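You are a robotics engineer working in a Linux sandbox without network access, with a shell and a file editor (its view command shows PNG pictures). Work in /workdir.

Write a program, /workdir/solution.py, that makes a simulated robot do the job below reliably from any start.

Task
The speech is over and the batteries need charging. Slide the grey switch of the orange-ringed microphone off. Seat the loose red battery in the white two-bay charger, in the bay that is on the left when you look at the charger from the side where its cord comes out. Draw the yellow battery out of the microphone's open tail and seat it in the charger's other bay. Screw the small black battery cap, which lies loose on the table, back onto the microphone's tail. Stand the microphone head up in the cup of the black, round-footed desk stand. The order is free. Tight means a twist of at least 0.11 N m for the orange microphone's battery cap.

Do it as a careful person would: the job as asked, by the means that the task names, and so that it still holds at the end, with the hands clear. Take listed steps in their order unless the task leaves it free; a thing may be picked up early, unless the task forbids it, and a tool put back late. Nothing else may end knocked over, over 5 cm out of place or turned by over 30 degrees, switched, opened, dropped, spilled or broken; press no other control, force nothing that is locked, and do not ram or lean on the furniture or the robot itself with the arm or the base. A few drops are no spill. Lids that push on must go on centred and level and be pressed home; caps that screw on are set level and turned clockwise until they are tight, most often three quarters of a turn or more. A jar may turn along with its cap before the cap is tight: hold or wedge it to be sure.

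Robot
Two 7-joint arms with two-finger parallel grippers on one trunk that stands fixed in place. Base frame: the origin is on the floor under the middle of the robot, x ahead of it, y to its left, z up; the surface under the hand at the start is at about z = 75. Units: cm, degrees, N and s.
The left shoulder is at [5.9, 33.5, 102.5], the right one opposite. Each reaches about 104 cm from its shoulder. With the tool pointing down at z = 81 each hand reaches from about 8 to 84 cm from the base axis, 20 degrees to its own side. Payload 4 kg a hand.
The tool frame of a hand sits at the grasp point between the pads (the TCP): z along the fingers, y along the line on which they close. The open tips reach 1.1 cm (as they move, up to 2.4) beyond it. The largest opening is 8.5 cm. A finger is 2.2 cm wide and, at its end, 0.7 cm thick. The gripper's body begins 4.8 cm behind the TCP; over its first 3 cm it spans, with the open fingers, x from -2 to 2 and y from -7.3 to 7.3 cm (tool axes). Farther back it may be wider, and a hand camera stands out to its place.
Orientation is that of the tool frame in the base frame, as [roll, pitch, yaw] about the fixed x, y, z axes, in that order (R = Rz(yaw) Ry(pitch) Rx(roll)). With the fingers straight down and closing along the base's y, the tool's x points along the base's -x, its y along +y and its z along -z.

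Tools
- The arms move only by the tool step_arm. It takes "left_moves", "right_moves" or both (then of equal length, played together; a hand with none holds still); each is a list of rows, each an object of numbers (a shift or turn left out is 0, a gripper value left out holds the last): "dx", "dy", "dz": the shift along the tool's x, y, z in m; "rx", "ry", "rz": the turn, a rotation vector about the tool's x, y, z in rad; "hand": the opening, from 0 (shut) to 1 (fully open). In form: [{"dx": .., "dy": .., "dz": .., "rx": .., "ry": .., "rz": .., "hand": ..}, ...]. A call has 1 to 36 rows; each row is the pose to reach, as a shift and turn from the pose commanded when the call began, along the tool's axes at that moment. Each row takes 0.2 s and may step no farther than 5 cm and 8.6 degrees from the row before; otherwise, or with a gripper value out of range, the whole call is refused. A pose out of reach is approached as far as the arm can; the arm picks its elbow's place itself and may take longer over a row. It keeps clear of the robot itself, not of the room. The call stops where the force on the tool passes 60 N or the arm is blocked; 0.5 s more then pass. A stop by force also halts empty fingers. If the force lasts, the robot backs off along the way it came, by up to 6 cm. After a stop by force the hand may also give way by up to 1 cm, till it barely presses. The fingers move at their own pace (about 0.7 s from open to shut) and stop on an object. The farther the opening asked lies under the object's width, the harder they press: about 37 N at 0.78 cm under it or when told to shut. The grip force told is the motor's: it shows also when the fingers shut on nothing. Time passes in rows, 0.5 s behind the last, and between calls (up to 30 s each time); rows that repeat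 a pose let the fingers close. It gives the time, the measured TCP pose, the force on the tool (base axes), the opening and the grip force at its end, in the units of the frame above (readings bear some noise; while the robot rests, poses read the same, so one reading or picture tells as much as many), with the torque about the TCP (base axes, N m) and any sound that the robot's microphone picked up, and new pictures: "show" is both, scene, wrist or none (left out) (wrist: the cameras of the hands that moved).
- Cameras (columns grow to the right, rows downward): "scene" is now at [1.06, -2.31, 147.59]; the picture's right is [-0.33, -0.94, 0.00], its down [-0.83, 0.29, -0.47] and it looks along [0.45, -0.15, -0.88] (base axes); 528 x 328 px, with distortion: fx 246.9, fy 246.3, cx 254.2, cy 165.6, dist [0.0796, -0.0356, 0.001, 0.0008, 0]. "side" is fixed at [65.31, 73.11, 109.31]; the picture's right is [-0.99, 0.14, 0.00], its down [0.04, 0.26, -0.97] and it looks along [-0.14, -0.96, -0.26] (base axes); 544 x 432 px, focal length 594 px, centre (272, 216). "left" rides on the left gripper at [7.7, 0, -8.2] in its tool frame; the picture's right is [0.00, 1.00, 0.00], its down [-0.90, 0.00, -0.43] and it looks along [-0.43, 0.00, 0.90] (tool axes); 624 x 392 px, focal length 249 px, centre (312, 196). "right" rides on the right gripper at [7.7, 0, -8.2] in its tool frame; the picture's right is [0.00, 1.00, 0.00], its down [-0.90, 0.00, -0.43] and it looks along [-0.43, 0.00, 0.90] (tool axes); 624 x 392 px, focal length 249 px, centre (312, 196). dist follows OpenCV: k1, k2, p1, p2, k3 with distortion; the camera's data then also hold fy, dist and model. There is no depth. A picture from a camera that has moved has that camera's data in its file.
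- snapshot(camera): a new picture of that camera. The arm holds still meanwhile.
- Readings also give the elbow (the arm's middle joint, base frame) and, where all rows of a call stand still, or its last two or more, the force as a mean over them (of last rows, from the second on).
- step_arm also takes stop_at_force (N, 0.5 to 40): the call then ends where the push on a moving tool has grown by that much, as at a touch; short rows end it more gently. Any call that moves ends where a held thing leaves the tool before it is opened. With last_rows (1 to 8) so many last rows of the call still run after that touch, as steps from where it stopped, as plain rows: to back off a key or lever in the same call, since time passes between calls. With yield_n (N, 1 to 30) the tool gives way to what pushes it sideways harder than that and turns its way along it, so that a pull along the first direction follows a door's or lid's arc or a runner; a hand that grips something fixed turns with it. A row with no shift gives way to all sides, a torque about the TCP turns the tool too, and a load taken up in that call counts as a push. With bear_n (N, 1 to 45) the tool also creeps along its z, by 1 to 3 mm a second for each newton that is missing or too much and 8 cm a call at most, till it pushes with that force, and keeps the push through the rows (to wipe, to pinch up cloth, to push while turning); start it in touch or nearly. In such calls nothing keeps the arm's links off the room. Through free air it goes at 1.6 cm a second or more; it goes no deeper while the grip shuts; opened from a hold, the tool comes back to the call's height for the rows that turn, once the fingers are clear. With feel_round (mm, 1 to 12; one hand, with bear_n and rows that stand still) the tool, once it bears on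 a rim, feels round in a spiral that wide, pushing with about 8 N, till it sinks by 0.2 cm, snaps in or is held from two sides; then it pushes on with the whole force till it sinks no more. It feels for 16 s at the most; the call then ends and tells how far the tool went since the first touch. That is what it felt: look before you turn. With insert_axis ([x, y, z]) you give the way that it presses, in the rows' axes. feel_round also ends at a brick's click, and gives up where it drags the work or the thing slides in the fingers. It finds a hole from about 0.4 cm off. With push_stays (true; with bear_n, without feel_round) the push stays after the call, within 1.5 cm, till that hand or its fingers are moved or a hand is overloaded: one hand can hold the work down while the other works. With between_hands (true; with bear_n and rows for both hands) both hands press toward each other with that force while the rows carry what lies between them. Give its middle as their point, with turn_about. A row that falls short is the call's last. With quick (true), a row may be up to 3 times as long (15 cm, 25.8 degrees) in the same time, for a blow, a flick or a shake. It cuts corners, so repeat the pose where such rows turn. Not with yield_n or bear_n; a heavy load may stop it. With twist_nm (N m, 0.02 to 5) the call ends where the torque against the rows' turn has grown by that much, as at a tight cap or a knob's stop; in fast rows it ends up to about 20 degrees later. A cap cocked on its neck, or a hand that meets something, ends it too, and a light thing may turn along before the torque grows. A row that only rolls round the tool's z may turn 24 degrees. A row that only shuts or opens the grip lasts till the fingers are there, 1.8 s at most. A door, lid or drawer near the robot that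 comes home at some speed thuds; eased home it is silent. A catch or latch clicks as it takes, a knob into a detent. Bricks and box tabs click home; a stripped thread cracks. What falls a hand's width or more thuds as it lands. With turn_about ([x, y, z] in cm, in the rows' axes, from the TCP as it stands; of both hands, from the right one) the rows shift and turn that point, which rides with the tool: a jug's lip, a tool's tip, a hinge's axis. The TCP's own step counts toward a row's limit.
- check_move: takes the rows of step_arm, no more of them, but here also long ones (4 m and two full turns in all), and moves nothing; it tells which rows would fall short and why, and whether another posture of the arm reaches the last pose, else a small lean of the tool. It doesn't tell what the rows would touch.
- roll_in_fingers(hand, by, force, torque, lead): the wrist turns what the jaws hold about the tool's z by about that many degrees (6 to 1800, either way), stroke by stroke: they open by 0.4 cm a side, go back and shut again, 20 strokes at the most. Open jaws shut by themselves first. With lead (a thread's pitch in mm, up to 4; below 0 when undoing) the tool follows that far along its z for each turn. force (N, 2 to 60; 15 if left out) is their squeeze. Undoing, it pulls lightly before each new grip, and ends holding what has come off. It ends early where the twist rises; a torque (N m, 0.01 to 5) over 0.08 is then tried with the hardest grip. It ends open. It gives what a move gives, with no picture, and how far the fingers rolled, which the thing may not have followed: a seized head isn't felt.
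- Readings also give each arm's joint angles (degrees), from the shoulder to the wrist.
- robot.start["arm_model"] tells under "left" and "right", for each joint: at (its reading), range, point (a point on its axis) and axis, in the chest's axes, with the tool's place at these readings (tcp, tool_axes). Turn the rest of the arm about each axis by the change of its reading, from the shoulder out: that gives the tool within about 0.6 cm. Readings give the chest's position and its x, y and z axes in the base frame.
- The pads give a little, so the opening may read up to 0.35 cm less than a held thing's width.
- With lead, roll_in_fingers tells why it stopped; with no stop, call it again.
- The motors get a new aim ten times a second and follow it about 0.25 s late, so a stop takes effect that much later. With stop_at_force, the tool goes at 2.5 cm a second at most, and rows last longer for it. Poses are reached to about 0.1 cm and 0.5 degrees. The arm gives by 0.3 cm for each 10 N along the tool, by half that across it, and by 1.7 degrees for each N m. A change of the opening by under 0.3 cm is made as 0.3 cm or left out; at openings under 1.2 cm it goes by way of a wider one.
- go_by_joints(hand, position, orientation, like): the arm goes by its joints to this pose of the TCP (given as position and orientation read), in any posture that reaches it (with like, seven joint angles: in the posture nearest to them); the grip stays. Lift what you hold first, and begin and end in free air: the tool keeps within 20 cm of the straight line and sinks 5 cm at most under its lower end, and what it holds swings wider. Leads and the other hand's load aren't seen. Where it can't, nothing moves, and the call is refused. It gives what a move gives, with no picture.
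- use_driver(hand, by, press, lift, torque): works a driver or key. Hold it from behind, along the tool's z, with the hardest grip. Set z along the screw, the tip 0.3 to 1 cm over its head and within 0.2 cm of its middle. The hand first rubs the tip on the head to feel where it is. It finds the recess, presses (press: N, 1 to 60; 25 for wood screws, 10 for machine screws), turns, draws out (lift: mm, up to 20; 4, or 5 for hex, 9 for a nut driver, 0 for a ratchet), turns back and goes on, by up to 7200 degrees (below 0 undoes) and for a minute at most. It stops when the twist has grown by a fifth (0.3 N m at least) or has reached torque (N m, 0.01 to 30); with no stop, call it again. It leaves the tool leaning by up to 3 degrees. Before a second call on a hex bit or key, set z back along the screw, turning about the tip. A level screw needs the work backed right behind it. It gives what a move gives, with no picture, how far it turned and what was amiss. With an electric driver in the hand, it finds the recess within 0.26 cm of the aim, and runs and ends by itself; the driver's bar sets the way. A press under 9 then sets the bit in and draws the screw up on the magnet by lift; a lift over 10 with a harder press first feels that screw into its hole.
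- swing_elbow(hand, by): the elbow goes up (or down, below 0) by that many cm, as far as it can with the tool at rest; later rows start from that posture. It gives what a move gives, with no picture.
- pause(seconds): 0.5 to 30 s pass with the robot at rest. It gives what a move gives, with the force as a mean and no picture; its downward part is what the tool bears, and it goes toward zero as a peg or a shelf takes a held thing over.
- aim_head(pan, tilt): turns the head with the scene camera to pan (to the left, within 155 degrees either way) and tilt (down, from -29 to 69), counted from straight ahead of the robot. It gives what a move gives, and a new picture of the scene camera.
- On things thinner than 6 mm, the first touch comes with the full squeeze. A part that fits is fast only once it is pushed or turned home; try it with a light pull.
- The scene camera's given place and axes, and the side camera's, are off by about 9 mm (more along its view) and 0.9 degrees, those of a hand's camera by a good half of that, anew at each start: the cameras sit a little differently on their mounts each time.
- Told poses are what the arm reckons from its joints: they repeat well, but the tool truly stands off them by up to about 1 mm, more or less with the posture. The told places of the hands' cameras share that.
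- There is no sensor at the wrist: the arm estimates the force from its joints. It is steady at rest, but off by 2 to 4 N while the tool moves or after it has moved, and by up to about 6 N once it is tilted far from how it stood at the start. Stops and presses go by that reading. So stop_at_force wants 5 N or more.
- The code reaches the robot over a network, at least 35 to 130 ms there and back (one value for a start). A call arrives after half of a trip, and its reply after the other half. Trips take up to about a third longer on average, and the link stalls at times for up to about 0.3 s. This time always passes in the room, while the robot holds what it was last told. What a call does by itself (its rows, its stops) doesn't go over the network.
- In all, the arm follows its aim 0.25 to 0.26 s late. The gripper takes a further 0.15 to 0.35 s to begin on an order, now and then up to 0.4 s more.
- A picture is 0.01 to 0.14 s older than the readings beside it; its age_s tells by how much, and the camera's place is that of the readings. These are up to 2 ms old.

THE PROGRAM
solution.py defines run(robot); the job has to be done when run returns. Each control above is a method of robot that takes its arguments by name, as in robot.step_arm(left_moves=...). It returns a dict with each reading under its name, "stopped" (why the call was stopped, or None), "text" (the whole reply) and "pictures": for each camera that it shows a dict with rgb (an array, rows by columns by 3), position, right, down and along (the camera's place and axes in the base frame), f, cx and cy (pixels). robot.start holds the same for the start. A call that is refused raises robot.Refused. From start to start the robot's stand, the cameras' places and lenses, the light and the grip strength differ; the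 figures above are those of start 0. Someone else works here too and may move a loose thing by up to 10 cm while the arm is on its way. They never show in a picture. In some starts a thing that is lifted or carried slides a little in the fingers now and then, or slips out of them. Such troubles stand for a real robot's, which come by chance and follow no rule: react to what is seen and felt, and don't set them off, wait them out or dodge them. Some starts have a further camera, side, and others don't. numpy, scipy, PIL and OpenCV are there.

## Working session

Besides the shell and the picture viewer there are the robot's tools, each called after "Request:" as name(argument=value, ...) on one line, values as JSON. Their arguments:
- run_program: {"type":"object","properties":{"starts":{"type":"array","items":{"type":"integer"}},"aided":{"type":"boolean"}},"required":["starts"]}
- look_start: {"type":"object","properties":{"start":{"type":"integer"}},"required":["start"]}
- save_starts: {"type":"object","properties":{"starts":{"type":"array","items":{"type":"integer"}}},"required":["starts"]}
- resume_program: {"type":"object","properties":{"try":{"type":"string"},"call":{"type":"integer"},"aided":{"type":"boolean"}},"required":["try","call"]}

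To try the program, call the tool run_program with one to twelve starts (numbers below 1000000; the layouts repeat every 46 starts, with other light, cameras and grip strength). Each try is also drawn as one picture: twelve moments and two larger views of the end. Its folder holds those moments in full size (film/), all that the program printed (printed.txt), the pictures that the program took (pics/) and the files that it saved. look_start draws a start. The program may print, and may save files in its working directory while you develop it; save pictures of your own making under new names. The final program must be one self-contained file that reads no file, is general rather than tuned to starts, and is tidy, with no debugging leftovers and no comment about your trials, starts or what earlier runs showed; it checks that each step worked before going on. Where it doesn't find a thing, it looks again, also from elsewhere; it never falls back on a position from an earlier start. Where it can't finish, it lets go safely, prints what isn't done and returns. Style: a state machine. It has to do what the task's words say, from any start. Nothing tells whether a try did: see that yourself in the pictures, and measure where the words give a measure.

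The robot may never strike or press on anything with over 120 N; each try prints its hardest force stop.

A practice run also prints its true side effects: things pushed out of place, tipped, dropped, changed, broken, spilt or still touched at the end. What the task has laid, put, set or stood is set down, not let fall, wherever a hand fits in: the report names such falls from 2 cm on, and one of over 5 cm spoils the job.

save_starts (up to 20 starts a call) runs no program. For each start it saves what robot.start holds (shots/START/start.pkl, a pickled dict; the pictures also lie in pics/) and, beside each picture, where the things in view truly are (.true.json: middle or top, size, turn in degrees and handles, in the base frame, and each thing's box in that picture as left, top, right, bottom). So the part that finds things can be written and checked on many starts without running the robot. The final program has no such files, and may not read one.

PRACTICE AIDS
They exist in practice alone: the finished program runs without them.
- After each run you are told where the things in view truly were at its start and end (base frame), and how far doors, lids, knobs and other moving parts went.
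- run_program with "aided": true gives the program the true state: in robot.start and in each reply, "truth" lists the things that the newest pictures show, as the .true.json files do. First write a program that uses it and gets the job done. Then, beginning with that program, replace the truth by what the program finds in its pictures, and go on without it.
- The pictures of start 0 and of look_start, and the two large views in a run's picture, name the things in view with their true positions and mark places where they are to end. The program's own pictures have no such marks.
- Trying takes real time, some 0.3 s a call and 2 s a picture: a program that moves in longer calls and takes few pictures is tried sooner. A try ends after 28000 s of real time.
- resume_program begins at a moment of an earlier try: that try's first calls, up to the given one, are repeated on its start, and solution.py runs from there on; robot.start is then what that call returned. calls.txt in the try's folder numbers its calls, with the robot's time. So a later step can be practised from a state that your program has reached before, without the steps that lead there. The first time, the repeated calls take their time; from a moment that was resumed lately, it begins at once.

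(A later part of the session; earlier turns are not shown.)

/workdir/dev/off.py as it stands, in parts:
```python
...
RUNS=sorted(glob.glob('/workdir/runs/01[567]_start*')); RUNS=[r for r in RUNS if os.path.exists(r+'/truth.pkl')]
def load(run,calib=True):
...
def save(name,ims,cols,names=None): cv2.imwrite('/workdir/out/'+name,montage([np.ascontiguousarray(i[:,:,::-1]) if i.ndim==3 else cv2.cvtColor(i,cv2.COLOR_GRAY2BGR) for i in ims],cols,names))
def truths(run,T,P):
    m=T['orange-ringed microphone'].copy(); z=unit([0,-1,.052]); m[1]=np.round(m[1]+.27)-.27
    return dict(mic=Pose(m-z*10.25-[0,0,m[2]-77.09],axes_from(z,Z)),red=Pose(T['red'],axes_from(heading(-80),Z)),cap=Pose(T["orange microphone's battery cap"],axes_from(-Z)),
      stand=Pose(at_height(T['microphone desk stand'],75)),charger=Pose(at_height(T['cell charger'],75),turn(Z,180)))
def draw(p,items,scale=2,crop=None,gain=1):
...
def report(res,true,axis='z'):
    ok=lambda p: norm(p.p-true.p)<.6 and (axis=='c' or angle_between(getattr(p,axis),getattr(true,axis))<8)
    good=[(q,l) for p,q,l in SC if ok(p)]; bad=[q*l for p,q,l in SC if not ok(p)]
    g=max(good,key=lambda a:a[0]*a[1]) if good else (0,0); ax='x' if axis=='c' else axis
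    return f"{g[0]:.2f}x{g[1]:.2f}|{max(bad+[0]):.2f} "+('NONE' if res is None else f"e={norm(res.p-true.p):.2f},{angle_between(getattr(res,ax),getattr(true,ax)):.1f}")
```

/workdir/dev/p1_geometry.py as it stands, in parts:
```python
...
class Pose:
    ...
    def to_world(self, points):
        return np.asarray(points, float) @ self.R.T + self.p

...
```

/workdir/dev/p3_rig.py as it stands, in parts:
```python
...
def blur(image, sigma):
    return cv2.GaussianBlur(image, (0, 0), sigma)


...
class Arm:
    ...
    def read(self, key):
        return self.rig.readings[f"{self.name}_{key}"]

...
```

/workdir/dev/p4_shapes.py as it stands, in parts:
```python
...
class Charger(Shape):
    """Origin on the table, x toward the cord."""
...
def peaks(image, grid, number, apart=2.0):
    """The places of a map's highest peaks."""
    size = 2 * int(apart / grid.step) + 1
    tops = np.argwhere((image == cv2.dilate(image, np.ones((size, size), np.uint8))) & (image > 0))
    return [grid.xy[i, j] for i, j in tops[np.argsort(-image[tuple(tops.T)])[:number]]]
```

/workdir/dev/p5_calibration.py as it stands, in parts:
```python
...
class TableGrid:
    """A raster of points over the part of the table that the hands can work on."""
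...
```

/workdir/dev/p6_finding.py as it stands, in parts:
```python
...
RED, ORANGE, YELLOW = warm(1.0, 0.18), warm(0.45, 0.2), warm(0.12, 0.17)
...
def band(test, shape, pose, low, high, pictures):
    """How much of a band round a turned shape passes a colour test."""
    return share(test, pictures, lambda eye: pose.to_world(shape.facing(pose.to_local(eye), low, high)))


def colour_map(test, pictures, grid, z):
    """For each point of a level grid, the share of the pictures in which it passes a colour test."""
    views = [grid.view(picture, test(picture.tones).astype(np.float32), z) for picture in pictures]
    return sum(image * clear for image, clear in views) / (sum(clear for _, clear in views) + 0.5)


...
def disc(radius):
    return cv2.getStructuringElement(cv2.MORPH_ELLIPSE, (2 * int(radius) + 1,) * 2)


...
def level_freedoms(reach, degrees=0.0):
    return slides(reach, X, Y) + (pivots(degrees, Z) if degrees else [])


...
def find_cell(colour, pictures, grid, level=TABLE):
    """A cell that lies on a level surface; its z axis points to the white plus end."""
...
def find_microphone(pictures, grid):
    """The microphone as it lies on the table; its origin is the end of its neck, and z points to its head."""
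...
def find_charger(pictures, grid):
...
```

```bash
cd /workdir/dev; cat p6_finding.py; cat off.py xp.py fake.py m.py; cat ../solution.py; ls ../runs
```

```text
# ---------------------------------------------------------------- finding the things

CELL_RADIUS, NECK_HEIGHT, MICROPHONE_TILT = 0.7, 1.56, 3.0


def ramp(value, zero, one):
    return np.clip((value - zero) / (one - zero), 0, 1)


def warm(hue, width):
    """A test for a vivid colour between yellow (hue 0) and red (hue 1)."""
    def test(colours):
        red, green, blue = np.moveaxis(colours, -1, 0)
        off_hue = np.abs((red - green) / np.maximum(red - blue, 0.01) - hue)
        return ramp(red - blue, 0.45, 0.8) * ramp(off_hue, 1.6 * width, width)
    return test


RED, ORANGE, YELLOW = warm(1.0, 0.18), warm(0.45, 0.2), warm(0.12, 0.17)


def white(colours):
    return ramp(colours.min(-1), 1.3, 1.9)


def black(colours):
    return ramp(colours.max(-1), 1.6, 1.1) * ramp(colours[..., 0] - colours[..., 2], 0.3, 0.12)


def share(test, pictures, points_seen_from):
    """How much of a surface passes a colour test, over the pictures that show it."""
    values = [test(picture.colours(points_seen_from(picture.camera.p))) for picture in pictures]
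    values = np.concatenate(values)
    return float(values.sum() / (len(values) + 2))


def band(test, shape, pose, low, high, pictures):
    """How much of a band round a turned shape passes a colour test."""
    return share(test, pictures, lambda eye: pose.to_world(shape.facing(pose.to_local(eye), low, high)))


def colour_map(test, pictures, grid, z):
    """For each point of a level grid, the share of the pictures in which it passes a colour test."""
    views = [grid.view(picture, test(picture.tones).astype(np.float32), z) for picture in pictures]
    return sum(image * clear for image, clear in views) / (sum(clear for _, clear in views) + 0.5)


class Clutter:
    """How high things may stand over each spot of the table: the room through which no picture shows bare table."""

    def __init__(self, pictures):
        self.grid = TableGrid(0.5)
        covers = [self.cover(picture) for picture in pictures]
        standing = np.ones(self.grid.xy.shape[:2], bool)
        self.heights = np.zeros(standing.shape, np.float32)
        for height in np.arange(0.3, 14):
            views = [self.grid.view(picture, cover, TABLE + height) for picture, cover in zip(pictures, covers)]
            seen = sum(clear for _, clear in views)
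            bare = sum((1 - cover) * clear for cover, clear in views)
            standing &= bare < np.maximum(0.6, 0.26 * seen)
            self.heights[standing] = height + 1

    @staticmethod
    def cover(picture):
        """Where a picture shows something other than the plain table."""
        tones = blur(picture.tones, 1.2)
        sharp = np.linalg.norm(blur(picture.edges, 0.8), axis=2) > 0.42
        coloured = (tones.max(2) - tones.min(2) > 0.6) | (tones.min(2) > 1.9)
        closed = cv2.morphologyEx((sharp | coloured).astype(np.uint8), cv2.MORPH_CLOSE, disc(5))
        return closed.astype(np.float32)


def disc(radius):
    return cv2.getStructuringElement(cv2.MORPH_ELLIPSE, (2 * int(radius) + 1,) * 2)


def lying(point, degrees, tilt=0.0):
    """The pose of a turned shape that lies with its z axis at that bearing, and its x axis up."""
    return Pose(point, axes_from(heading(degrees) + Z * np.tan(np.radians(tilt)), Z))


def level_freedoms(reach, degrees=0.0):
    return slides(reach, X, Y) + (pivots(degrees, Z) if degrees else [])


def best_fit(shape, guesses, pictures, freedoms, likeness, tries, enough):
    """Fit the guesses whose colours are most like the thing. Gives the best pose, or None if it is poor."""
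    best, best_score = None, enough
    for guess in sorted(guesses, key=lambda pose: -likeness(pose))[:tries]:
        pose, quality = fit(shape, guess, pictures, freedoms)
        score = quality * likeness(pose)
        if score > best_score:
            best, best_score = pose, score
    return best


def find_cell(colour, pictures, grid, level=TABLE):
    """A cell that lies on a level surface; its z axis points to the white plus end."""
    def likeness(pose):
        beyond = max(band(colour, CELL, pose.shifted(way), -2, 0.8, pictures) for way in (2 * pose.y, -2 * pose.y))
        return (ramp(band(colour, CELL, pose, -2.1, 0.9, pictures), 0, 0.55) * (1 - beyond)
                * band(white, CELL, pose, 1.45, 2.1, pictures) ** 0.5)

    z = level + CELL_RADIUS
    spots = peaks(blur(colour_map(colour, pictures, grid, z + 0.3), 0.8 / grid.step), grid, 8)
    guesses = [lying(at_height(spot, z) + 0.6 * heading(a), a) for spot in spots for a in range(0, 360, 20)]
    return best_fit(CELL, guesses, pictures, level_freedoms(0.8, 14), likeness, 5, 0.17)


def find_microphone(pictures, grid):
    """The microphone as it lies on the table; its origin is the end of its neck, and z points to its head."""
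    def likeness(pose):
        head = share(lambda colours: ramp(colours.min(-1), 0.9, 1.5), pictures,
                     lambda eye: pose.to_world([[x, y, 18.3] for x in (-1, 0, 1) for y in (-1, 0, 1)]))
        return (ramp(band(ORANGE, MICROPHONE, pose, 15.2, 15.8, pictures), -0.3, 0.5) * ramp(head, -0.3, 0.6)
                * band(black, MICROPHONE, pose, 2, 14, pictures))

    spots = peaks(blur(colour_map(ORANGE, pictures, grid, TABLE + 3.7), 0.7 / grid.step), grid, 10)
    guesses = [lying(at_height(spot, TABLE + NECK_HEIGHT) - 15.5 * heading(a), a, MICROPHONE_TILT)
               for spot in spots for a in range(0, 360, 10)]
    return best_fit(MICROPHONE, guesses, pictures, level_freedoms(1.6, 8), likeness, 5, 0.17)


def find_charger(pictures, grid):
    def likeness(pose):
        top = share(white, pictures, lambda eye: pose.to_world([[x, y, Charger.TOP] for x in (-4, 3) for y in (-4.7, 0, 4.7)]))
        rim = share(white, pictures, lambda eye: pose.to_world([[x, y, 0] for x in (-7.5, 0, 7.5) for y in (-8, 0, 8) if x or y]))
        return top * (1 - 0.6 * rim)

    def marked(pose):
        tints = [np.concatenate([picture.colours(pose.to_world(Charger.PLUS_MARKS + [x, y, 0])) for x in (-0.1, 0.1)
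                                 for y in (-0.1, 0.1)]) @ [1, -1, 0] for picture in pictures]
        return np.concatenate(tints + [[0]]).mean()

    whiteness = colour_map(white, pictures, grid, TABLE + Charger.TOP)
    spots = peaks(blur(whiteness, 2.5 / grid.step) - blur(whiteness, 7 / grid.step), grid, 5, apart=4)
    guesses = [Pose(at_height(spot, TABLE), turn(Z, a)) for spot in spots for a in range(0, 180, 15)]
    pose = best_fit(CHARGER, guesses, pictures, level_freedoms(1.5, 12), likeness, 8, 0.12)
    if pose is None:
        return None
    turns = [fit(CHARGER, pose.turned(turn(Z, a)), pictures, level_freedoms(0.7, 2))[0] for a in range(0, 360, 90)]
    pose = max(turns, key=marked)
    return pose if marked(pose) > 0.1 else None


def find_black(shape, poses, pictures, grid, enough):
    """A black turned shape that rests in one of the given ways."""
    low, high = shape.profile[[0, -1], 0]
    guesses = []
    for pose in poses:
        scores = scan(shape, pose, pictures, grid)
        guesses += [(scores[grid.index(spot)], pose.at(at_height(spot, pose.p[2]))) for spot in peaks(scores, grid, 3)]
    guesses = [pose for _, pose in sorted(guesses, key=lambda guess: -guess[0])[:4]]
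    turning = 16 if abs(poses[0].z[2]) < 0.5 else 0
    return best_fit(shape, guesses, pictures, level_freedoms(0.6, turning),
                    lambda pose: band(black, shape, pose, low + 0.3, high - 0.3, pictures), 4, enough)
# offline helpers: load recorded snaps as Pictures
import pickle,glob,sys,os,time
for f in sorted(glob.glob('/workdir/dev/p[1-6]_*.py')): exec(compile(open(f).read(),f,'exec'))
np.set_printoptions(precision=2,suppress=True,linewidth=170)
sys.path.insert(0,'/workdir/dev'); from m import montage
class FA:
    def __init__(s,name): s.name=name; s.mount=s.told_mount=CAMERA_MOUNT; s.opening=8.5; s.offset=np.zeros(3)
RUNS=sorted(glob.glob('/workdir/runs/01[567]_start*')); RUNS=[r for r in RUNS if os.path.exists(r+'/truth.pkl')]
def load(run,calib=True):
    arms={h:FA(h) for h in('left','right')}; P=[]
    if calib and os.path.exists(run+'/mounts.pkl'):
        for h,(p,R,o) in pickle.load(open(run+'/mounts.pkl','rb')).items(): arms[h].mount=Pose(p,R); arms[h].offset=o
    for f in sorted(glob.glob(run+'/snap_*.pkl')):
        d=pickle.load(open(f,'rb')); _,n,h,tag=os.path.basename(f)[:-4].split('_'); a=arms[h]; a.opening=d['st'][h+'_grip_width']; a.told_pose=Pose(d['st'][h+'_position'],Rotation.from_euler('xyz',d['st'][h+'_orientation'],True).as_matrix())
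        p=Picture(a,d['pic']); p.tag=tag; p.st=d['st']; P.append(p)
    T=pickle.load(open(run+'/truth.pkl','rb')) if os.path.exists(run+'/truth.pkl') else None
    return arms,P,T
def save(name,ims,cols,names=None): cv2.imwrite('/workdir/out/'+name,montage([np.ascontiguousarray(i[:,:,::-1]) if i.ndim==3 else cv2.cvtColor(i,cv2.COLOR_GRAY2BGR) for i in ims],cols,names))
def truths(run,T,P):
    m=T['orange-ringed microphone'].copy(); z=unit([0,-1,.052]); m[1]=np.round(m[1]+.27)-.27
    return dict(mic=Pose(m-z*10.25-[0,0,m[2]-77.09],axes_from(z,Z)),red=Pose(T['red'],axes_from(heading(-80),Z)),cap=Pose(T["orange microphone's battery cap"],axes_from(-Z)),
      stand=Pose(at_height(T['microphone desk stand'],75)),charger=Pose(at_height(T['cell charger'],75),turn(Z,180)))
def draw(p,items,scale=2,crop=None,gain=1):
    im=np.clip(cv2.resize(p.rgb,None,fx=scale,fy=scale,interpolation=cv2.INTER_CUBIC)*float(gain),0,255).astype(np.uint8); allp=[]
    for sh,pose in items:
        pts,_=trace(sh,pose,p); px=(p.project(pts)+.5)*scale-.5; allp.append(px)
        for x,y in px:
            if abs(x)<5000 and abs(y)<5000: cv2.circle(im,(int(round(x)),int(round(y))),1 if scale>2 else 0,(0,255,0),-1)
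    if crop:
        c=np.vstack(allp); c=((c.min(0)+c.max(0))/2).astype(int); im=cv2.getRectSubPix(im,crop,(float(c[0]),float(c[1])))
    return im

_bf=best_fit; SC=[]
def best_fit(shape, guesses, pictures, freedoms, likeness, tries, enough):
    best, best_score = None, enough; SC.clear()
    for guess in sorted(guesses, key=lambda pose: -likeness(pose))[:tries]:
        pose, quality = fit(shape, guess, pictures, freedoms)
        score = quality * likeness(pose); SC.append((pose,quality,likeness(pose)))
        if score > best_score:
            best, best_score = pose, score
    return best
def report(res,true,axis='z'):
    ok=lambda p: norm(p.p-true.p)<.6 and (axis=='c' or angle_between(getattr(p,axis),getattr(true,axis))<8)
    good=[(q,l) for p,q,l in SC if ok(p)]; bad=[q*l for p,q,l in SC if not ok(p)]
    g=max(good,key=lambda a:a[0]*a[1]) if good else (0,0); ax='x' if axis=='c' else axis
    return f"{g[0]:.2f}x{g[1]:.2f}|{max(bad+[0]):.2f} "+('NONE' if res is None else f"e={norm(res.p-true.p):.2f},{angle_between(getattr(res,ax),getattr(true,ax)):.1f}")
# experiment helpers
import pickle
for f in ('p1_geometry','p2_kinematics','p3_rig'): exec(open(f'/workdir/dev/{f}.py').read())
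np.set_printoptions(precision=2,suppress=True,linewidth=170)
LOG=open('log.txt','w') if 'runs' in __import__('os').getcwd() else None
def log(*a): print(*a,file=LOG,flush=True)
class XRig(Rig):
    n=0
    def __init__(s,robot):
        if 'arm_model' not in robot.start:
            robot.start['arm_model']=pickle.load(open('/workdir/shots/0/start.pkl','rb'))['arm_model']
        if not all(h in robot.start.get('pictures',{}) for h in('left','right')): robot.start['pictures']={h:robot.snapshot(camera=h)['pictures'][h] for h in('left','right')}
        super().__init__(robot); s.k=0
    def call(s,control,**a):
        try: r=super().call(control,**a); s.k+=1
        except Setback as e: log('REFUSED',e); raise
        if control=='check_move':
            if 'short' in r['text']: log('check',len(list(a.values())[0]),r['text'][:400])
        elif control!='snapshot':
            hs=[h for h in('left','right') if h+'_moves' in a or a.get('hand')==h] or ['left','right']
            std=('clock','left_','right_','chest','head pan','left joints','right joints')
            extra=[l[:260] for l in r['text'].split('\n') if not l.startswith(std) and l and l!=r['stopped']]
            opts={k:v for k,v in a.items() if not k.endswith('moves') and k not in('position','orientation','like','hand')}
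            for h in hs: log(f"#{s.k} t={r['clock']} {control} {opts or ''} {h} p={r[h+'_position']} o={r[h+'_orientation']} F={r[h+'_wrist_force']} w={r[h+'_grip_width']} g={r[h+'_gripper_force']} q={np.round(r[h+'_joint angles']).astype(int).tolist()}",(r['stopped'] or '')[:90],extra or '')
        return r
    def snap(s,arm,tag):
        p=arm.picture(); s.n+=1
        pickle.dump({'pic':s.readings['pictures'][arm.name],'st':{k:v for k,v in s.readings.items() if k not in('pictures','arm_model')}},open(f'snap_{s.n:03d}_{arm.name}_{tag}.pkl','wb')); return p
    def truth(s,*names):
        for t in s.readings.get('truth',[]):
            if any(n in t['name'] for n in names): log('   TRUTH',t['name'][-12:],*[t[k] for k in('centre','yaw','tilt','now') if k in t])
def view_pose(target,direction,dist,up):
    """tool pose whose camera looks at target along direction"""
    cam=Pose(np.array(target,float)-unit(direction)*dist,axes_from(direction,np.cross(-np.array(up,float),direction)))
    return cam@CAMERA_MOUNT.inverse()
def jump(arm,plan,safe=92): arm.travel([plan],safe)
def down(a): return axes_from(-Z,heading(a))

MIC=Pose([60,-6.03,76.56],axes_from([0,-1,.052],Z))   # z toward the head, x = switch side
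def ms(s,h=0): return MIC.to_world([h,0,s])
def across(point,toward_cam,lean,beyond,w):
    """grip a level rod: camera side toward_cam, fingers leaning toward it by lean; tips go beyond past the axis"""
    z=-Z*np.cos(np.radians(lean))+unit(flat(toward_cam))*np.sin(np.radians(lean))
    return Pose(point-z*(tip_reach(w)-beyond),axes_from(z,unit(flat(toward_cam))))
# kinematic stand-in robot for offline dry runs
import pickle,copy
exec(open('/workdir/dev/xp.py').read())
class Fake:
    class Refused(Exception): pass
    def __init__(s,k=0):
        s.start=pickle.load(open(f'/workdir/shots/{k}/start.pkl','rb')); s.st=copy.deepcopy(s.start)
        chest=Pose(s.st['chest position'],np.array(s.st['chest axes']).T)
        s.K={h:Kinematics(s.st['arm_model'][h],chest) for h in('left','right')}
    def check_move(s,**k): return {'text':'ok'}
    def step_arm(s,**k):
        for h in('left','right'):
            rows=k.get(h+'_moves')
            if not rows: continue
            P=Pose(s.st[h+'_position'],Rotation.from_euler('xyz',s.st[h+'_orientation'],True).as_matrix()); q=np.array([s.st[h+'_joint angles']],float)
            for r in rows:
                T=P.nudged(np.array([r['dx']*100,r['dy']*100,r['dz']*100,r['rx'],r['ry'],r['rz']])); q,c=s.K[h].solve(q,T,3)
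                if 'hand' in r: s.st[h+'_grip_width']=r['hand']*8.5
            s.st[h+'_position']=T.p.round(2).tolist(); s.st[h+'_orientation']=Rotation.from_matrix(T.R).as_euler('xyz',True).round(2).tolist(); s.st[h+'_joint angles']=q[0].tolist()
        return dict(s.st,text='')
    def go_by_joints(s,hand,position,orientation,like):
        s.st[hand+'_position']=np.round(position,2).tolist(); s.st[hand+'_orientation']=np.round(orientation,2).tolist(); s.st[hand+'_joint angles']=like; return dict(s.st,text='')
    def __getattr__(s,n): return lambda **k: dict(s.st,text='',pictures=s.start['pictures'])
if __name__=='__main__':
    import os,runpy; os.makedirs('/tmp/fk',exist_ok=True); os.chdir('/tmp/fk'); runpy.run_path('/workdir/solution.py')['run'](Fake())
#!/usr/bin/env python3
# montage: m.py out cols scale file[:x0,y0,x1,y1] ...
import sys,cv2,numpy as np,pickle
def rd(f):
    crop=None
    if ':' in f: f,c=f.split(':'); crop=list(map(int,c.split(',')))
    import glob; f=sorted(glob.glob(f))[0]
    if f.endswith('.pkl'): im=pickle.load(open(f,'rb'))['pic']['rgb'][:,:,::-1]
    else: im=cv2.imread(f)
    if crop: im=im[crop[1]:crop[3],crop[0]:crop[2]]
    return np.ascontiguousarray(im),f.split('/')[-1]
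def montage(ims,cols,names=None):
    h=max(i.shape[0] for i in ims); w=max(i.shape[1] for i in ims); rows=-(-len(ims)//cols)
    M=np.zeros((rows*h,cols*w,3),np.uint8)
    for k,i in enumerate(ims):
        y,x=k//cols*h,k%cols*w; M[y:y+i.shape[0],x:x+i.shape[1]]=i
        if names: cv2.putText(M,names[k],(x+3,y+14),0,.45,(0,255,255),1)
    return M
if __name__=='__main__':
    out,cols,sc=sys.argv[1],int(sys.argv[2]),float(sys.argv[3])
    L=[rd(f) for f in sys.argv[4:]]
    cv2.imwrite('/workdir/out/'+out,montage([cv2.resize(i,None,fx=sc,fy=sc,interpolation=cv2.INTER_CUBIC if sc>1 else cv2.INTER_AREA) for i,_ in L],cols,[n for _,n in L]))
exec(open('/workdir/dev/xp.py').read())
def run(robot):
    g=XRig(robot); L,R=g.left,g.right
    T={}
    def note():
        for t in g.readings.get('truth',[]):
            n=t['name']
            if n=='rechargeable cell' and t['centre'][2]<76: n='red'
            T[n]=np.array(t.get('centre',t.get('top')),float)
    def park(a): a.travel([[Pose([38,38*a.kinematics.outward,108],down(0))]])
    note()
    for a,s in ((L,1),(R,-1)):
        o=R if a is L else L
        park(o)
        for x,y,h,z in ((48,10,-110,108),(54,6,-45,106),(72,6,-10,108),(56,16,50,103)):
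            a.travel([[view_pose([x,s*y,75],-Z,z-75,heading(s*h))]]); g.snap(a,'survey'); note()
    park(R)
    def hover(a,plans,tag,w):
        try:
            a.travel([[p] for p in plans],opening=w); g.snap(a,tag)
        except Setback as e: log('NO',tag)
    c=T['cell charger']
    hover(L,[Pose(at_height(c,88)+[3,0,0],down(180))],'charger',8.5)
    L.move(Pose(at_height(c,85)+[5,0,0],down(180)),opening=1.4); L.grip(1.4); g.snap(L,'chargershut')
    hover(L,[Pose(at_height(T['red'],82),down(-80))],'red',4)
    cap=T["orange microphone's battery cap"]; u=unit(flat(cap-L.kinematics.shoulder))
    hover(L,[across(at_height(cap,82.6),u,l,0.9,3.3) for l in (20,30,40)],'cap',6)
    st=T['microphone desk stand']; u=unit(flat(st-L.kinematics.shoulder))
    hover(L,[view_pose(at_height(st,81),-Z*np.cos(l)+u*np.sin(l),24,u) for l in (.3,.5)],'stand',8.5)
    m=T['orange-ringed microphone']
    hover(L,[across(m+[0,6.7,4.5],-Y,40,0.9,3.4)],'tail',6)
    park(L)
    hover(R,[across(m+[0,-3.3,6],Y,20,1,3.8)],'body',6.5)
    R.move(across(m+[0,2.7,6],Y,0,1,3.8)); g.snap(R,'body2')
    pickle.dump(T,open('truth.pkl','wb'))
004_start0
005_start0
006_start0
007_start0
008_start0
009_start0
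010_start0
011_start0
012_start0
013_start0
014_start0
015_start1
015_start2
015_start3
015_start4
015_start5
015_start6
016_start6
016_start7
017_start16
017_start22
017_start38
017_start48
017_start57
017_start58
```

View /workdir/start0/pics/000_scene.png

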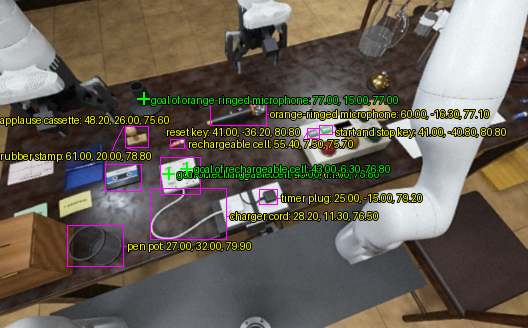

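```bash
cd /workdir/dev; cat > /tmp/t1.py <<'E'
exec(open('/workdir/dev/off.py').read())
print(RUNS)
arms,P,T=load(RUNS[0])
tr=truths(RUNS[0],T,P)
print(tr['mic'].p,tr['mic'].z, T['orange-ringed microphone'])
save('a.png',[draw(p,[(MICROPHONE,tr['mic'])],scale=1) for p in P[:8]],3)
grid=TableGrid(.4)
cm=blur(colour_map(ORANGE,P[:8],grid,TABLE+3.7),0.7/grid.step)
print(peaks(cm,grid,10), tr['mic'].to_world([0,0,15.5]))
pose=tr['mic']; pictures=P[:8]
print(band(ORANGE, MICROPHONE, pose, 15.2, 15.8, pictures), band(black, MICROPHONE, pose, 2, 14, pictures))
r=find_microphone(P[:8],grid)
for p,q,l in SC: print(p.p,p.z,q,l)
E
python3 /tmp/t1.py
```

```text
['/workdir/runs/015_start1', '/workdir/runs/015_start2', '/workdir/runs/015_start3', '/workdir/runs/015_start4', '/workdir/runs/015_start5', '/workdir/runs/016_start6', '/workdir/runs/016_start7', '/workdir/runs/017_start16', '/workdir/runs/017_start22', '/workdir/runs/017_start38', '/workdir/runs/017_start48', '/workdir/runs/017_start57', '/workdir/runs/017_start58']
[ 65.   -11.03  76.56] [ 0.   -1.    0.05] [ 65.  -21.3  77.1]
[array([66. , 15.2]), array([26.4, -0. ]), array([98.8, 32.8]), array([98.8, 33.2]), array([98.8, 33.6]), array([98.8, 34. ]), array([98.8, 34.4]), array([98.8, 34.8]), array([99.2, 32.8]), array([99.2, 33.2])] [ 65.   -26.51  77.36]
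0.9527555108070374 0.8627921342849731
[12.4   5.59 76.56] [ 0.94 -0.34  0.05] 0.04924849944104489 0.670939349783504
[12.37 -0.93 76.56] [1.   0.02 0.05] 0.025566265171435017 0.5749691136833267
[ 9.82 -4.18 76.56] [0.98 0.2  0.05] 0.05374001444935717 0.2952498360003692
[12.74  3.39 76.56] [ 0.97 -0.22  0.05] 0.027147701004312692 0.5189986364163465
[11.33 -4.95 76.56] [0.96 0.28 0.05] 0.038236266929010235 0.6934444839061852
```

View /workdir/out/a.png

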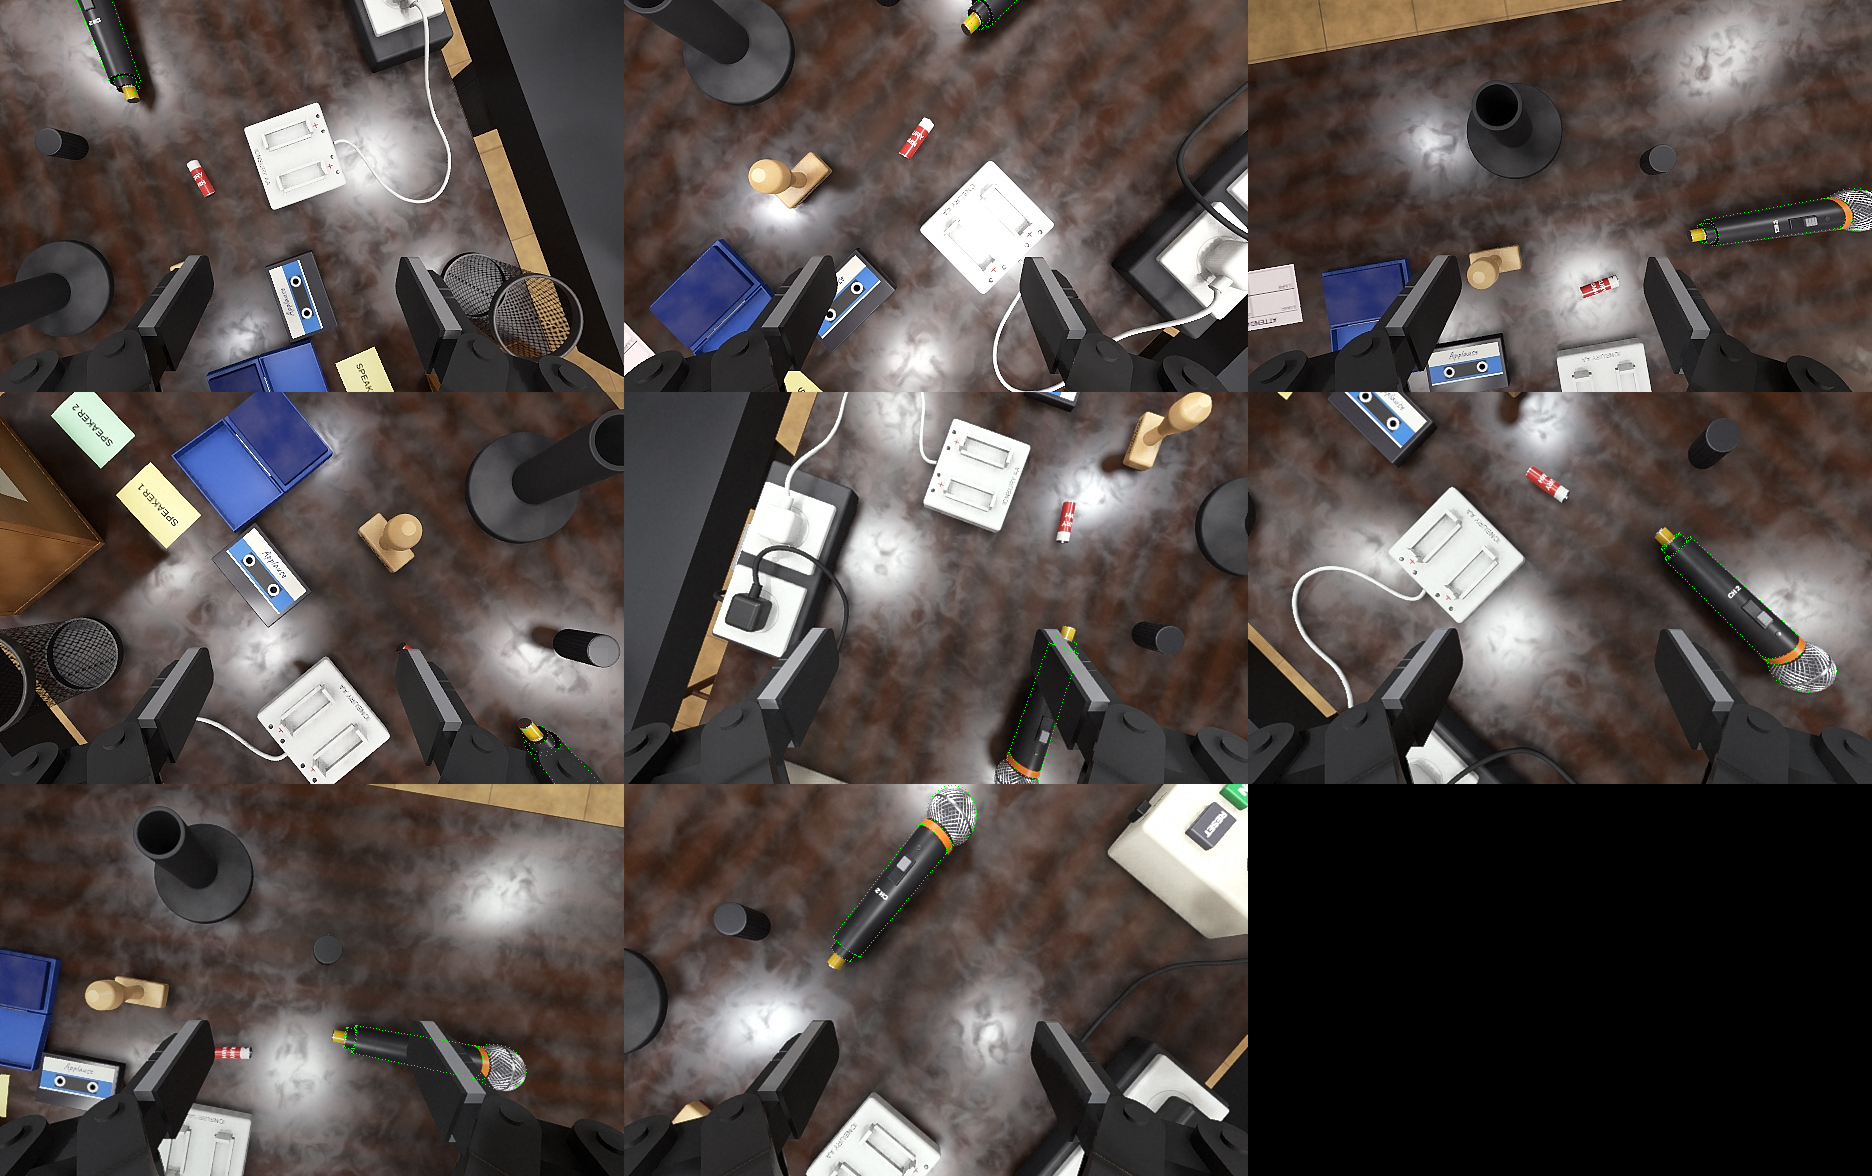

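```bash
cd /workdir/dev; python3 - <<'E'
s=open('p6_finding.py').read()
s=s.replace('''class Clutter:''','''def patches(test, pictures, grid, z, size, number):
    """The places at which patches of a colour, about that large, stand out most."""
    colour = colour_map(test, pictures, grid, z)
    return peaks(blur(colour, size / grid.step) - blur(colour, 3 * size / grid.step), grid, number, apart=2 * size + 1)


class Clutter:''')
s=s.replace('''    spots = peaks(blur(colour_map(colour, pictures, grid, z + 0.3), 0.8 / grid.step), grid, 8)
''','''    spots = patches(colour, pictures, grid, z + 0.3, 0.8, 10)
''')
s=s.replace('''    spots = peaks(blur(colour_map(ORANGE, pictures, grid, TABLE + 3.7), 0.7 / grid.step), grid, 10)
''','''    spots = patches(ORANGE, pictures, grid, TABLE + 3.7, 0.6, 16)
''')
s=s.replace('''    whiteness = colour_map(white, pictures, grid, TABLE + Charger.TOP)
    spots = peaks(blur(whiteness, 2.5 / grid.step) - blur(whiteness, 7 / grid.step), grid, 5, apart=4)
''','''    spots = patches(white, pictures, grid, TABLE + Charger.TOP, 2.4, 5)
''')
open('p6_finding.py','w').write(s)
E
cat > /tmp/t2.py <<'E'
exec(open('/workdir/dev/off.py').read())
grid=TableGrid(.4)
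for run in RUNS:
    arms,P,T=load(run); tr=truths(run,T,P); S=P[:8]; t=time.process_time()
    out=[run[-8:]]
    out.append('mic '+report(find_microphone(S,grid),tr['mic'])); t1=time.process_time()-t
    out.append('red '+report(find_cell(RED,S,grid),tr['red']))
    out.append('ch '+report(find_charger(S,grid),tr['charger'],'c'))
    print(*out,'%.1f'%t1,sep='  ')
E
python3 /tmp/t2.py
```

```text
5_start1  mic 0.36x0.88|0.08 e=0.09,0.1  red 0.44x0.99|0.22 e=0.04,0.1  ch 0.31x0.81|0.14 e=0.05,0.0  2.6
5_start2  mic 0.00x0.00|0.04 NONE  red 0.43x0.99|0.23 e=0.06,0.2  ch 0.39x0.79|0.11 e=0.01,0.2  2.3
5_start3  mic 0.33x0.83|0.03 e=0.12,0.0  red 0.45x0.99|0.16 e=0.11,0.2  ch 0.39x0.79|0.16 e=0.09,0.0  2.6
5_start4  mic 0.36x0.83|0.02 e=0.06,0.0  red 0.45x0.99|0.24 e=0.05,0.0  ch 0.41x0.75|0.14 e=0.05,0.0  2.7
5_start5  mic 0.37x0.79|0.08 e=0.03,0.0  red 0.43x0.99|0.14 e=0.08,0.5  ch 0.36x0.82|0.13 e=0.06,0.0  3.0
6_start6  mic 0.29x0.82|0.03 e=0.03,0.1  red 0.36x0.99|0.17 e=0.08,0.3  ch 0.30x0.78|0.12 NONE  2.7
6_start7  mic 0.00x0.00|0.03 NONE  red 0.42x0.99|0.23 e=0.08,0.4  ch 0.36x0.78|0.12 e=0.09,0.2  2.5
_start16  mic 0.35x0.85|0.04 e=0.04,0.2  red 0.44x0.99|0.19 e=0.04,0.0  ch 0.34x0.76|0.12 e=0.01,0.2  2.6
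_start22  mic 0.37x0.89|0.02 e=0.02,0.1  red 0.43x0.99|0.23 e=0.05,0.3  ch 0.42x0.78|0.11 e=0.03,0.0  2.7
_start38  mic 0.36x0.81|0.09 e=0.07,0.1  red 0.43x0.99|0.15 e=0.05,0.1  ch 0.35x0.77|0.13 e=0.03,0.0  2.9
_start48  mic 0.00x0.00|0.04 NONE  red 0.41x0.99|0.19 e=0.12,0.1  ch 0.39x0.76|0.12 e=0.09,0.1  2.1
_start57  mic 0.35x0.84|0.02 e=0.01,0.1  red 0.41x0.99|0.18 e=0.03,0.4  ch 0.32x0.79|0.12 e=0.04,0.1  2.6
_start58  mic 0.00x0.00|0.03 NONE  red 0.43x0.99|0.24 e=0.09,0.1  ch 0.38x0.80|0.11 e=0.03,0.1  2.3
```

```bash
cd /workdir/dev; cat > /tmp/t1.py <<'E'
exec(open('/workdir/dev/off.py').read())
grid=TableGrid(.4)
ims=[]
for run in [RUNS[i] for i in (1,6,10,12)]:
    arms,P,T=load(run); tr=truths(run,T,P); pose=tr['mic']; pictures=P[:8]
    print(run[-8:],pose.to_world([0,0,15.5]),band(ORANGE, MICROPHONE, pose, 15.2, 15.8, pictures), band(black, MICROPHONE, pose, 2, 14, pictures), fit(MICROPHONE,pose,pictures,level_freedoms(.5,2))[1])
    print(np.array(patches(ORANGE, pictures, grid, TABLE + 3.7, 0.6, 16)).T)
    r=find_microphone(pictures,grid)
    for p,q,l in SC: print(p.p,p.z,q,l)
    ims.append(cv2.resize((colour_map(ORANGE,pictures,grid,TABLE+3.7)*255).astype(np.uint8),None,fx=2,fy=2))
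save('a.png',ims,2)
E
python3 /tmp/t1.py
```

```text
5_start2 [ 70.   -21.51  77.36] 0.9735510349273682 0.8319215774536133 0.3496966464850928
[[ 44.   99.6  71.2  69.2  26.   33.2  25.6  31.6  26.   36.8  42.8  29.6  26.   99.2  45.6  29.2]
 [-47.6  37.6  20.4 -21.6  -0.  -35.2 -28.8 -32.4 -10.8  40.4  47.6  -2.   31.2 -36.   39.2 -12.4]]
[ 9.15 -0.69 76.56] [ 1.   -0.01  0.05] 0.034643749393569824 0.35766879173714966
[10.57 -3.77 76.56] [0.98 0.2  0.05] 0.040712480223201376 0.9374745488166809
[ 9.42  2.33 76.56] [ 0.98 -0.18  0.05] 0.037782830058178396 0.3511113723136117
[10.38 -5.98 76.56] [0.93 0.37 0.05] 0.05645179642193192 0.3973041979140272
[12.46 -1.65 76.56] [ 0.82 -0.58  0.05] 0.03279747311227275 0.4355312244340121
6_start7 [ 70.   -21.51  77.36] 0.9783979654312134 0.8351774215698242 0.3299725877374736
[[ 99.6  99.6  43.6  71.2  69.2  99.6  26.   26.   32.8  29.2  32.8  29.6  43.2  31.6  26.4  29.6]
 [-37.6  36.  -48.   20.4 -21.6 -29.6  33.6  -0.  -35.6 -12.4  33.6  -1.6  45.2 -32.8 -32.    1.2]]
[ 9.    0.18 76.56] [1.   0.05 0.05] 0.03729964946559871 0.38058096065846697
[ 9.5   2.73 76.56] [ 0.97 -0.22  0.05] 0.04336916192489147 0.3490704972995647
[10.38 -3.18 76.56] [0.99 0.14 0.05] 0.035961153043731785 0.9424442648887634
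[10.18  4.93 76.56] [ 0.94 -0.34  0.05] 0.03313821375579459 0.4136293439244316
[10.05 -4.86 76.56] [0.94 0.33 0.05] 0.043342120637927334 0.39244774125679005
_start48 [ 70.   -21.51  77.36] 0.8527087569236755 0.8605120182037354 0.3135404503634626
[[ 99.6  20.   71.6  68.8  99.6  32.4  99.6  99.6  33.2  26.   25.6  29.6  26.   31.6  29.2  29.6]
 [-36.   42.4  21.2 -21.2  38.8  34.8  27.6 -31.2 -32.  -33.2  31.2  -1.6 -27.2 -20.8 -12.    1.6]]
[10.61 34.32 76.56] [ 0.97 -0.25  0.05] 0.04333771983114068 0.8496623039245605
[10.14 37.99 76.56] [ 0.94 -0.35  0.05] 0.02788619356883447 0.3060311327292513
[11.18 39.83 76.56] [ 0.88 -0.48  0.05] 0.03851974315716712 0.41619950453928845
[ 9.34 30.91 76.56] [ 1.   -0.04  0.05] 0.026220242350403284 0.6589409612443484
[15.31 -5.12 76.56] [0.93 0.37 0.05] 0.02267993344587624 0.6289774394036793
_start58 [ 70.   -21.51  77.36] 0.9387072324752808 0.8101500272750854 0.3434336730584359
[[ 99.6  71.2  99.6  32.8  99.6  69.2  25.6  44.4  26.   32.4  26.   29.2  29.6  38.   29.6  29.6]
 [-36.4  20.4  36.8  34.  -32.  -21.6  30.4 -48.   -0.  -32.  -28.4 -12.4  -1.6  40.  -17.2   1.6]]
[ 9.43 -2.72 76.56] [0.98 0.18 0.05] 0.0441634124030417 0.30640708460159183
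[ 9.16 -1.75 76.56] [1.   0.05 0.05] 0.05907893557621303 0.3490965239557671
[10.67  4.05 76.56] [ 0.97 -0.22  0.05] 0.03983901793272012 0.7503750412223167
[10.51  6.16 76.56] [ 0.92 -0.38  0.05] 0.04856331369535409 0.35099186925855286
[10.42 -5.95 76.56] [0.93 0.37 0.05] 0.03943160059034334 0.38641693098672864
```

View /workdir/out/a.png

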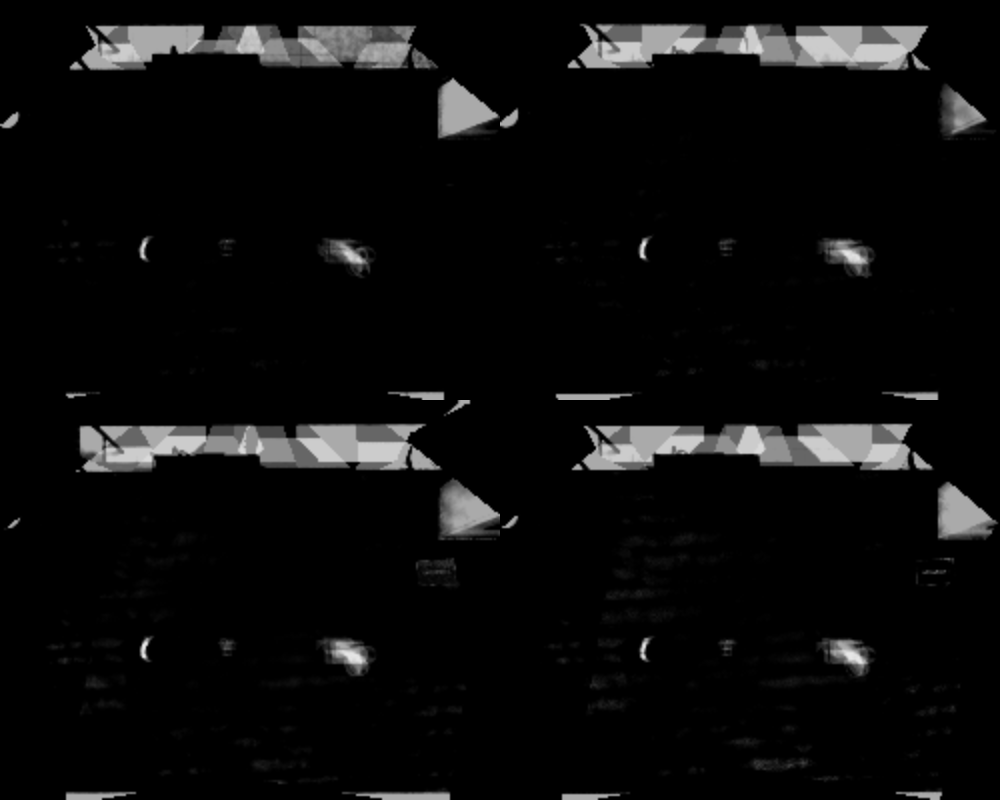

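```bash
cd /workdir/dev; python3 - <<'E'
s=open('p6_finding.py').read()
s=s.replace('''    """The places at which patches of a colour, about that large, stand out most."""
    colour = colour_map(test, pictures, grid, z)
    return peaks(blur(colour, size / grid.step) - blur(colour, 3 * size / grid.step), grid, number, apart=2 * size + 1)
''','''    """The places at which patches of a colour, not much wider than that, stand out most."""
    narrow = cv2.morphologyEx(colour_map(test, pictures, grid, z), cv2.MORPH_TOPHAT, disc(0.75 * width / grid.step))
    return peaks(blur(narrow, 0.35 * width / grid.step), grid, number, apart=width)
''').replace('z, size, number','z, width, number').replace('z + 0.3, 0.8, 10','z + 0.3, 2.0, 8').replace('3.7, 0.6, 16','3.7, 1.8, 8').replace('TOP, 2.4, 5','TOP, 10, 5')
open('p6_finding.py','w').write(s)
E
python3 /tmp/t2.py
cat > /tmp/t1.py <<'E'
exec(open('/workdir/dev/off.py').read())
ims=[]
for run in [RUNS[i] for i in (0,5,3,10)]:
    arms,P,T=load(run); tr=truths(run,T,P)
    for p in P:
        if p.tag in('charger','chargershut') or p is P[0]: ims.append(draw(p,[(CHARGER,tr['charger'])],scale=2 if p.tag!='survey' else 3,crop=(480,420)))
save('a.png',ims,3)
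E
python3 /tmp/t1.py
```

```text
5_start1  mic 0.36x0.88|0.08 e=0.09,0.1  red 0.44x0.99|0.22 e=0.04,0.1  ch 0.31x0.81|0.13 e=0.06,0.1  1.9
5_start2  mic 0.35x0.83|0.07 e=0.04,0.0  red 0.43x0.99|0.23 e=0.06,0.2  ch 0.36x0.79|0.11 e=0.02,0.1  1.5
5_start3  mic 0.33x0.83|0.08 e=0.12,0.1  red 0.45x0.99|0.16 e=0.09,0.2  ch 0.36x0.79|0.17 e=0.09,0.0  1.7
5_start4  mic 0.36x0.84|0.09 e=0.05,0.1  red 0.45x0.99|0.24 e=0.06,0.3  ch 0.38x0.75|0.14 e=0.05,0.1  1.9
5_start5  mic 0.37x0.79|0.08 e=0.03,0.0  red 0.43x0.99|0.14 e=0.08,0.5  ch 0.36x0.82|0.13 e=0.06,0.1  2.2
6_start6  mic 0.00x0.00|0.03 NONE  red 0.36x0.99|0.17 e=0.08,0.3  ch 0.31x0.78|0.12 NONE  1.6
6_start7  mic 0.33x0.84|0.07 e=0.05,0.0  red 0.42x0.99|0.23 e=0.08,0.4  ch 0.36x0.78|0.12 e=0.10,0.2  1.9
_start16  mic 0.35x0.85|0.08 e=0.04,0.2  red 0.44x0.99|0.19 e=0.03,0.1  ch 0.30x0.76|0.12 e=0.01,0.0  1.7
_start22  mic 0.37x0.89|0.07 e=0.02,0.1  red 0.43x0.99|0.23 e=0.05,0.3  ch 0.39x0.78|0.22 e=0.03,0.1  1.9
_start38  mic 0.36x0.81|0.03 e=0.07,0.1  red 0.43x0.99|0.15 e=0.05,0.1  ch 0.32x0.77|0.13 e=0.04,0.1  1.5
_start48  mic 0.31x0.85|0.02 e=0.18,0.0  red 0.41x0.99|0.19 e=0.12,0.1  ch 0.36x0.76|0.11 e=0.09,0.2  1.5
_start57  mic 0.35x0.84|0.02 e=0.01,0.1  red 0.41x0.99|0.18 e=0.05,0.0  ch 0.29x0.78|0.12 e=0.05,0.1  1.6
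_start58  mic 0.34x0.79|0.07 e=0.10,0.1  red 0.43x0.99|0.24 e=0.09,0.1  ch 0.38x0.80|0.11 e=0.03,0.1  1.8
```

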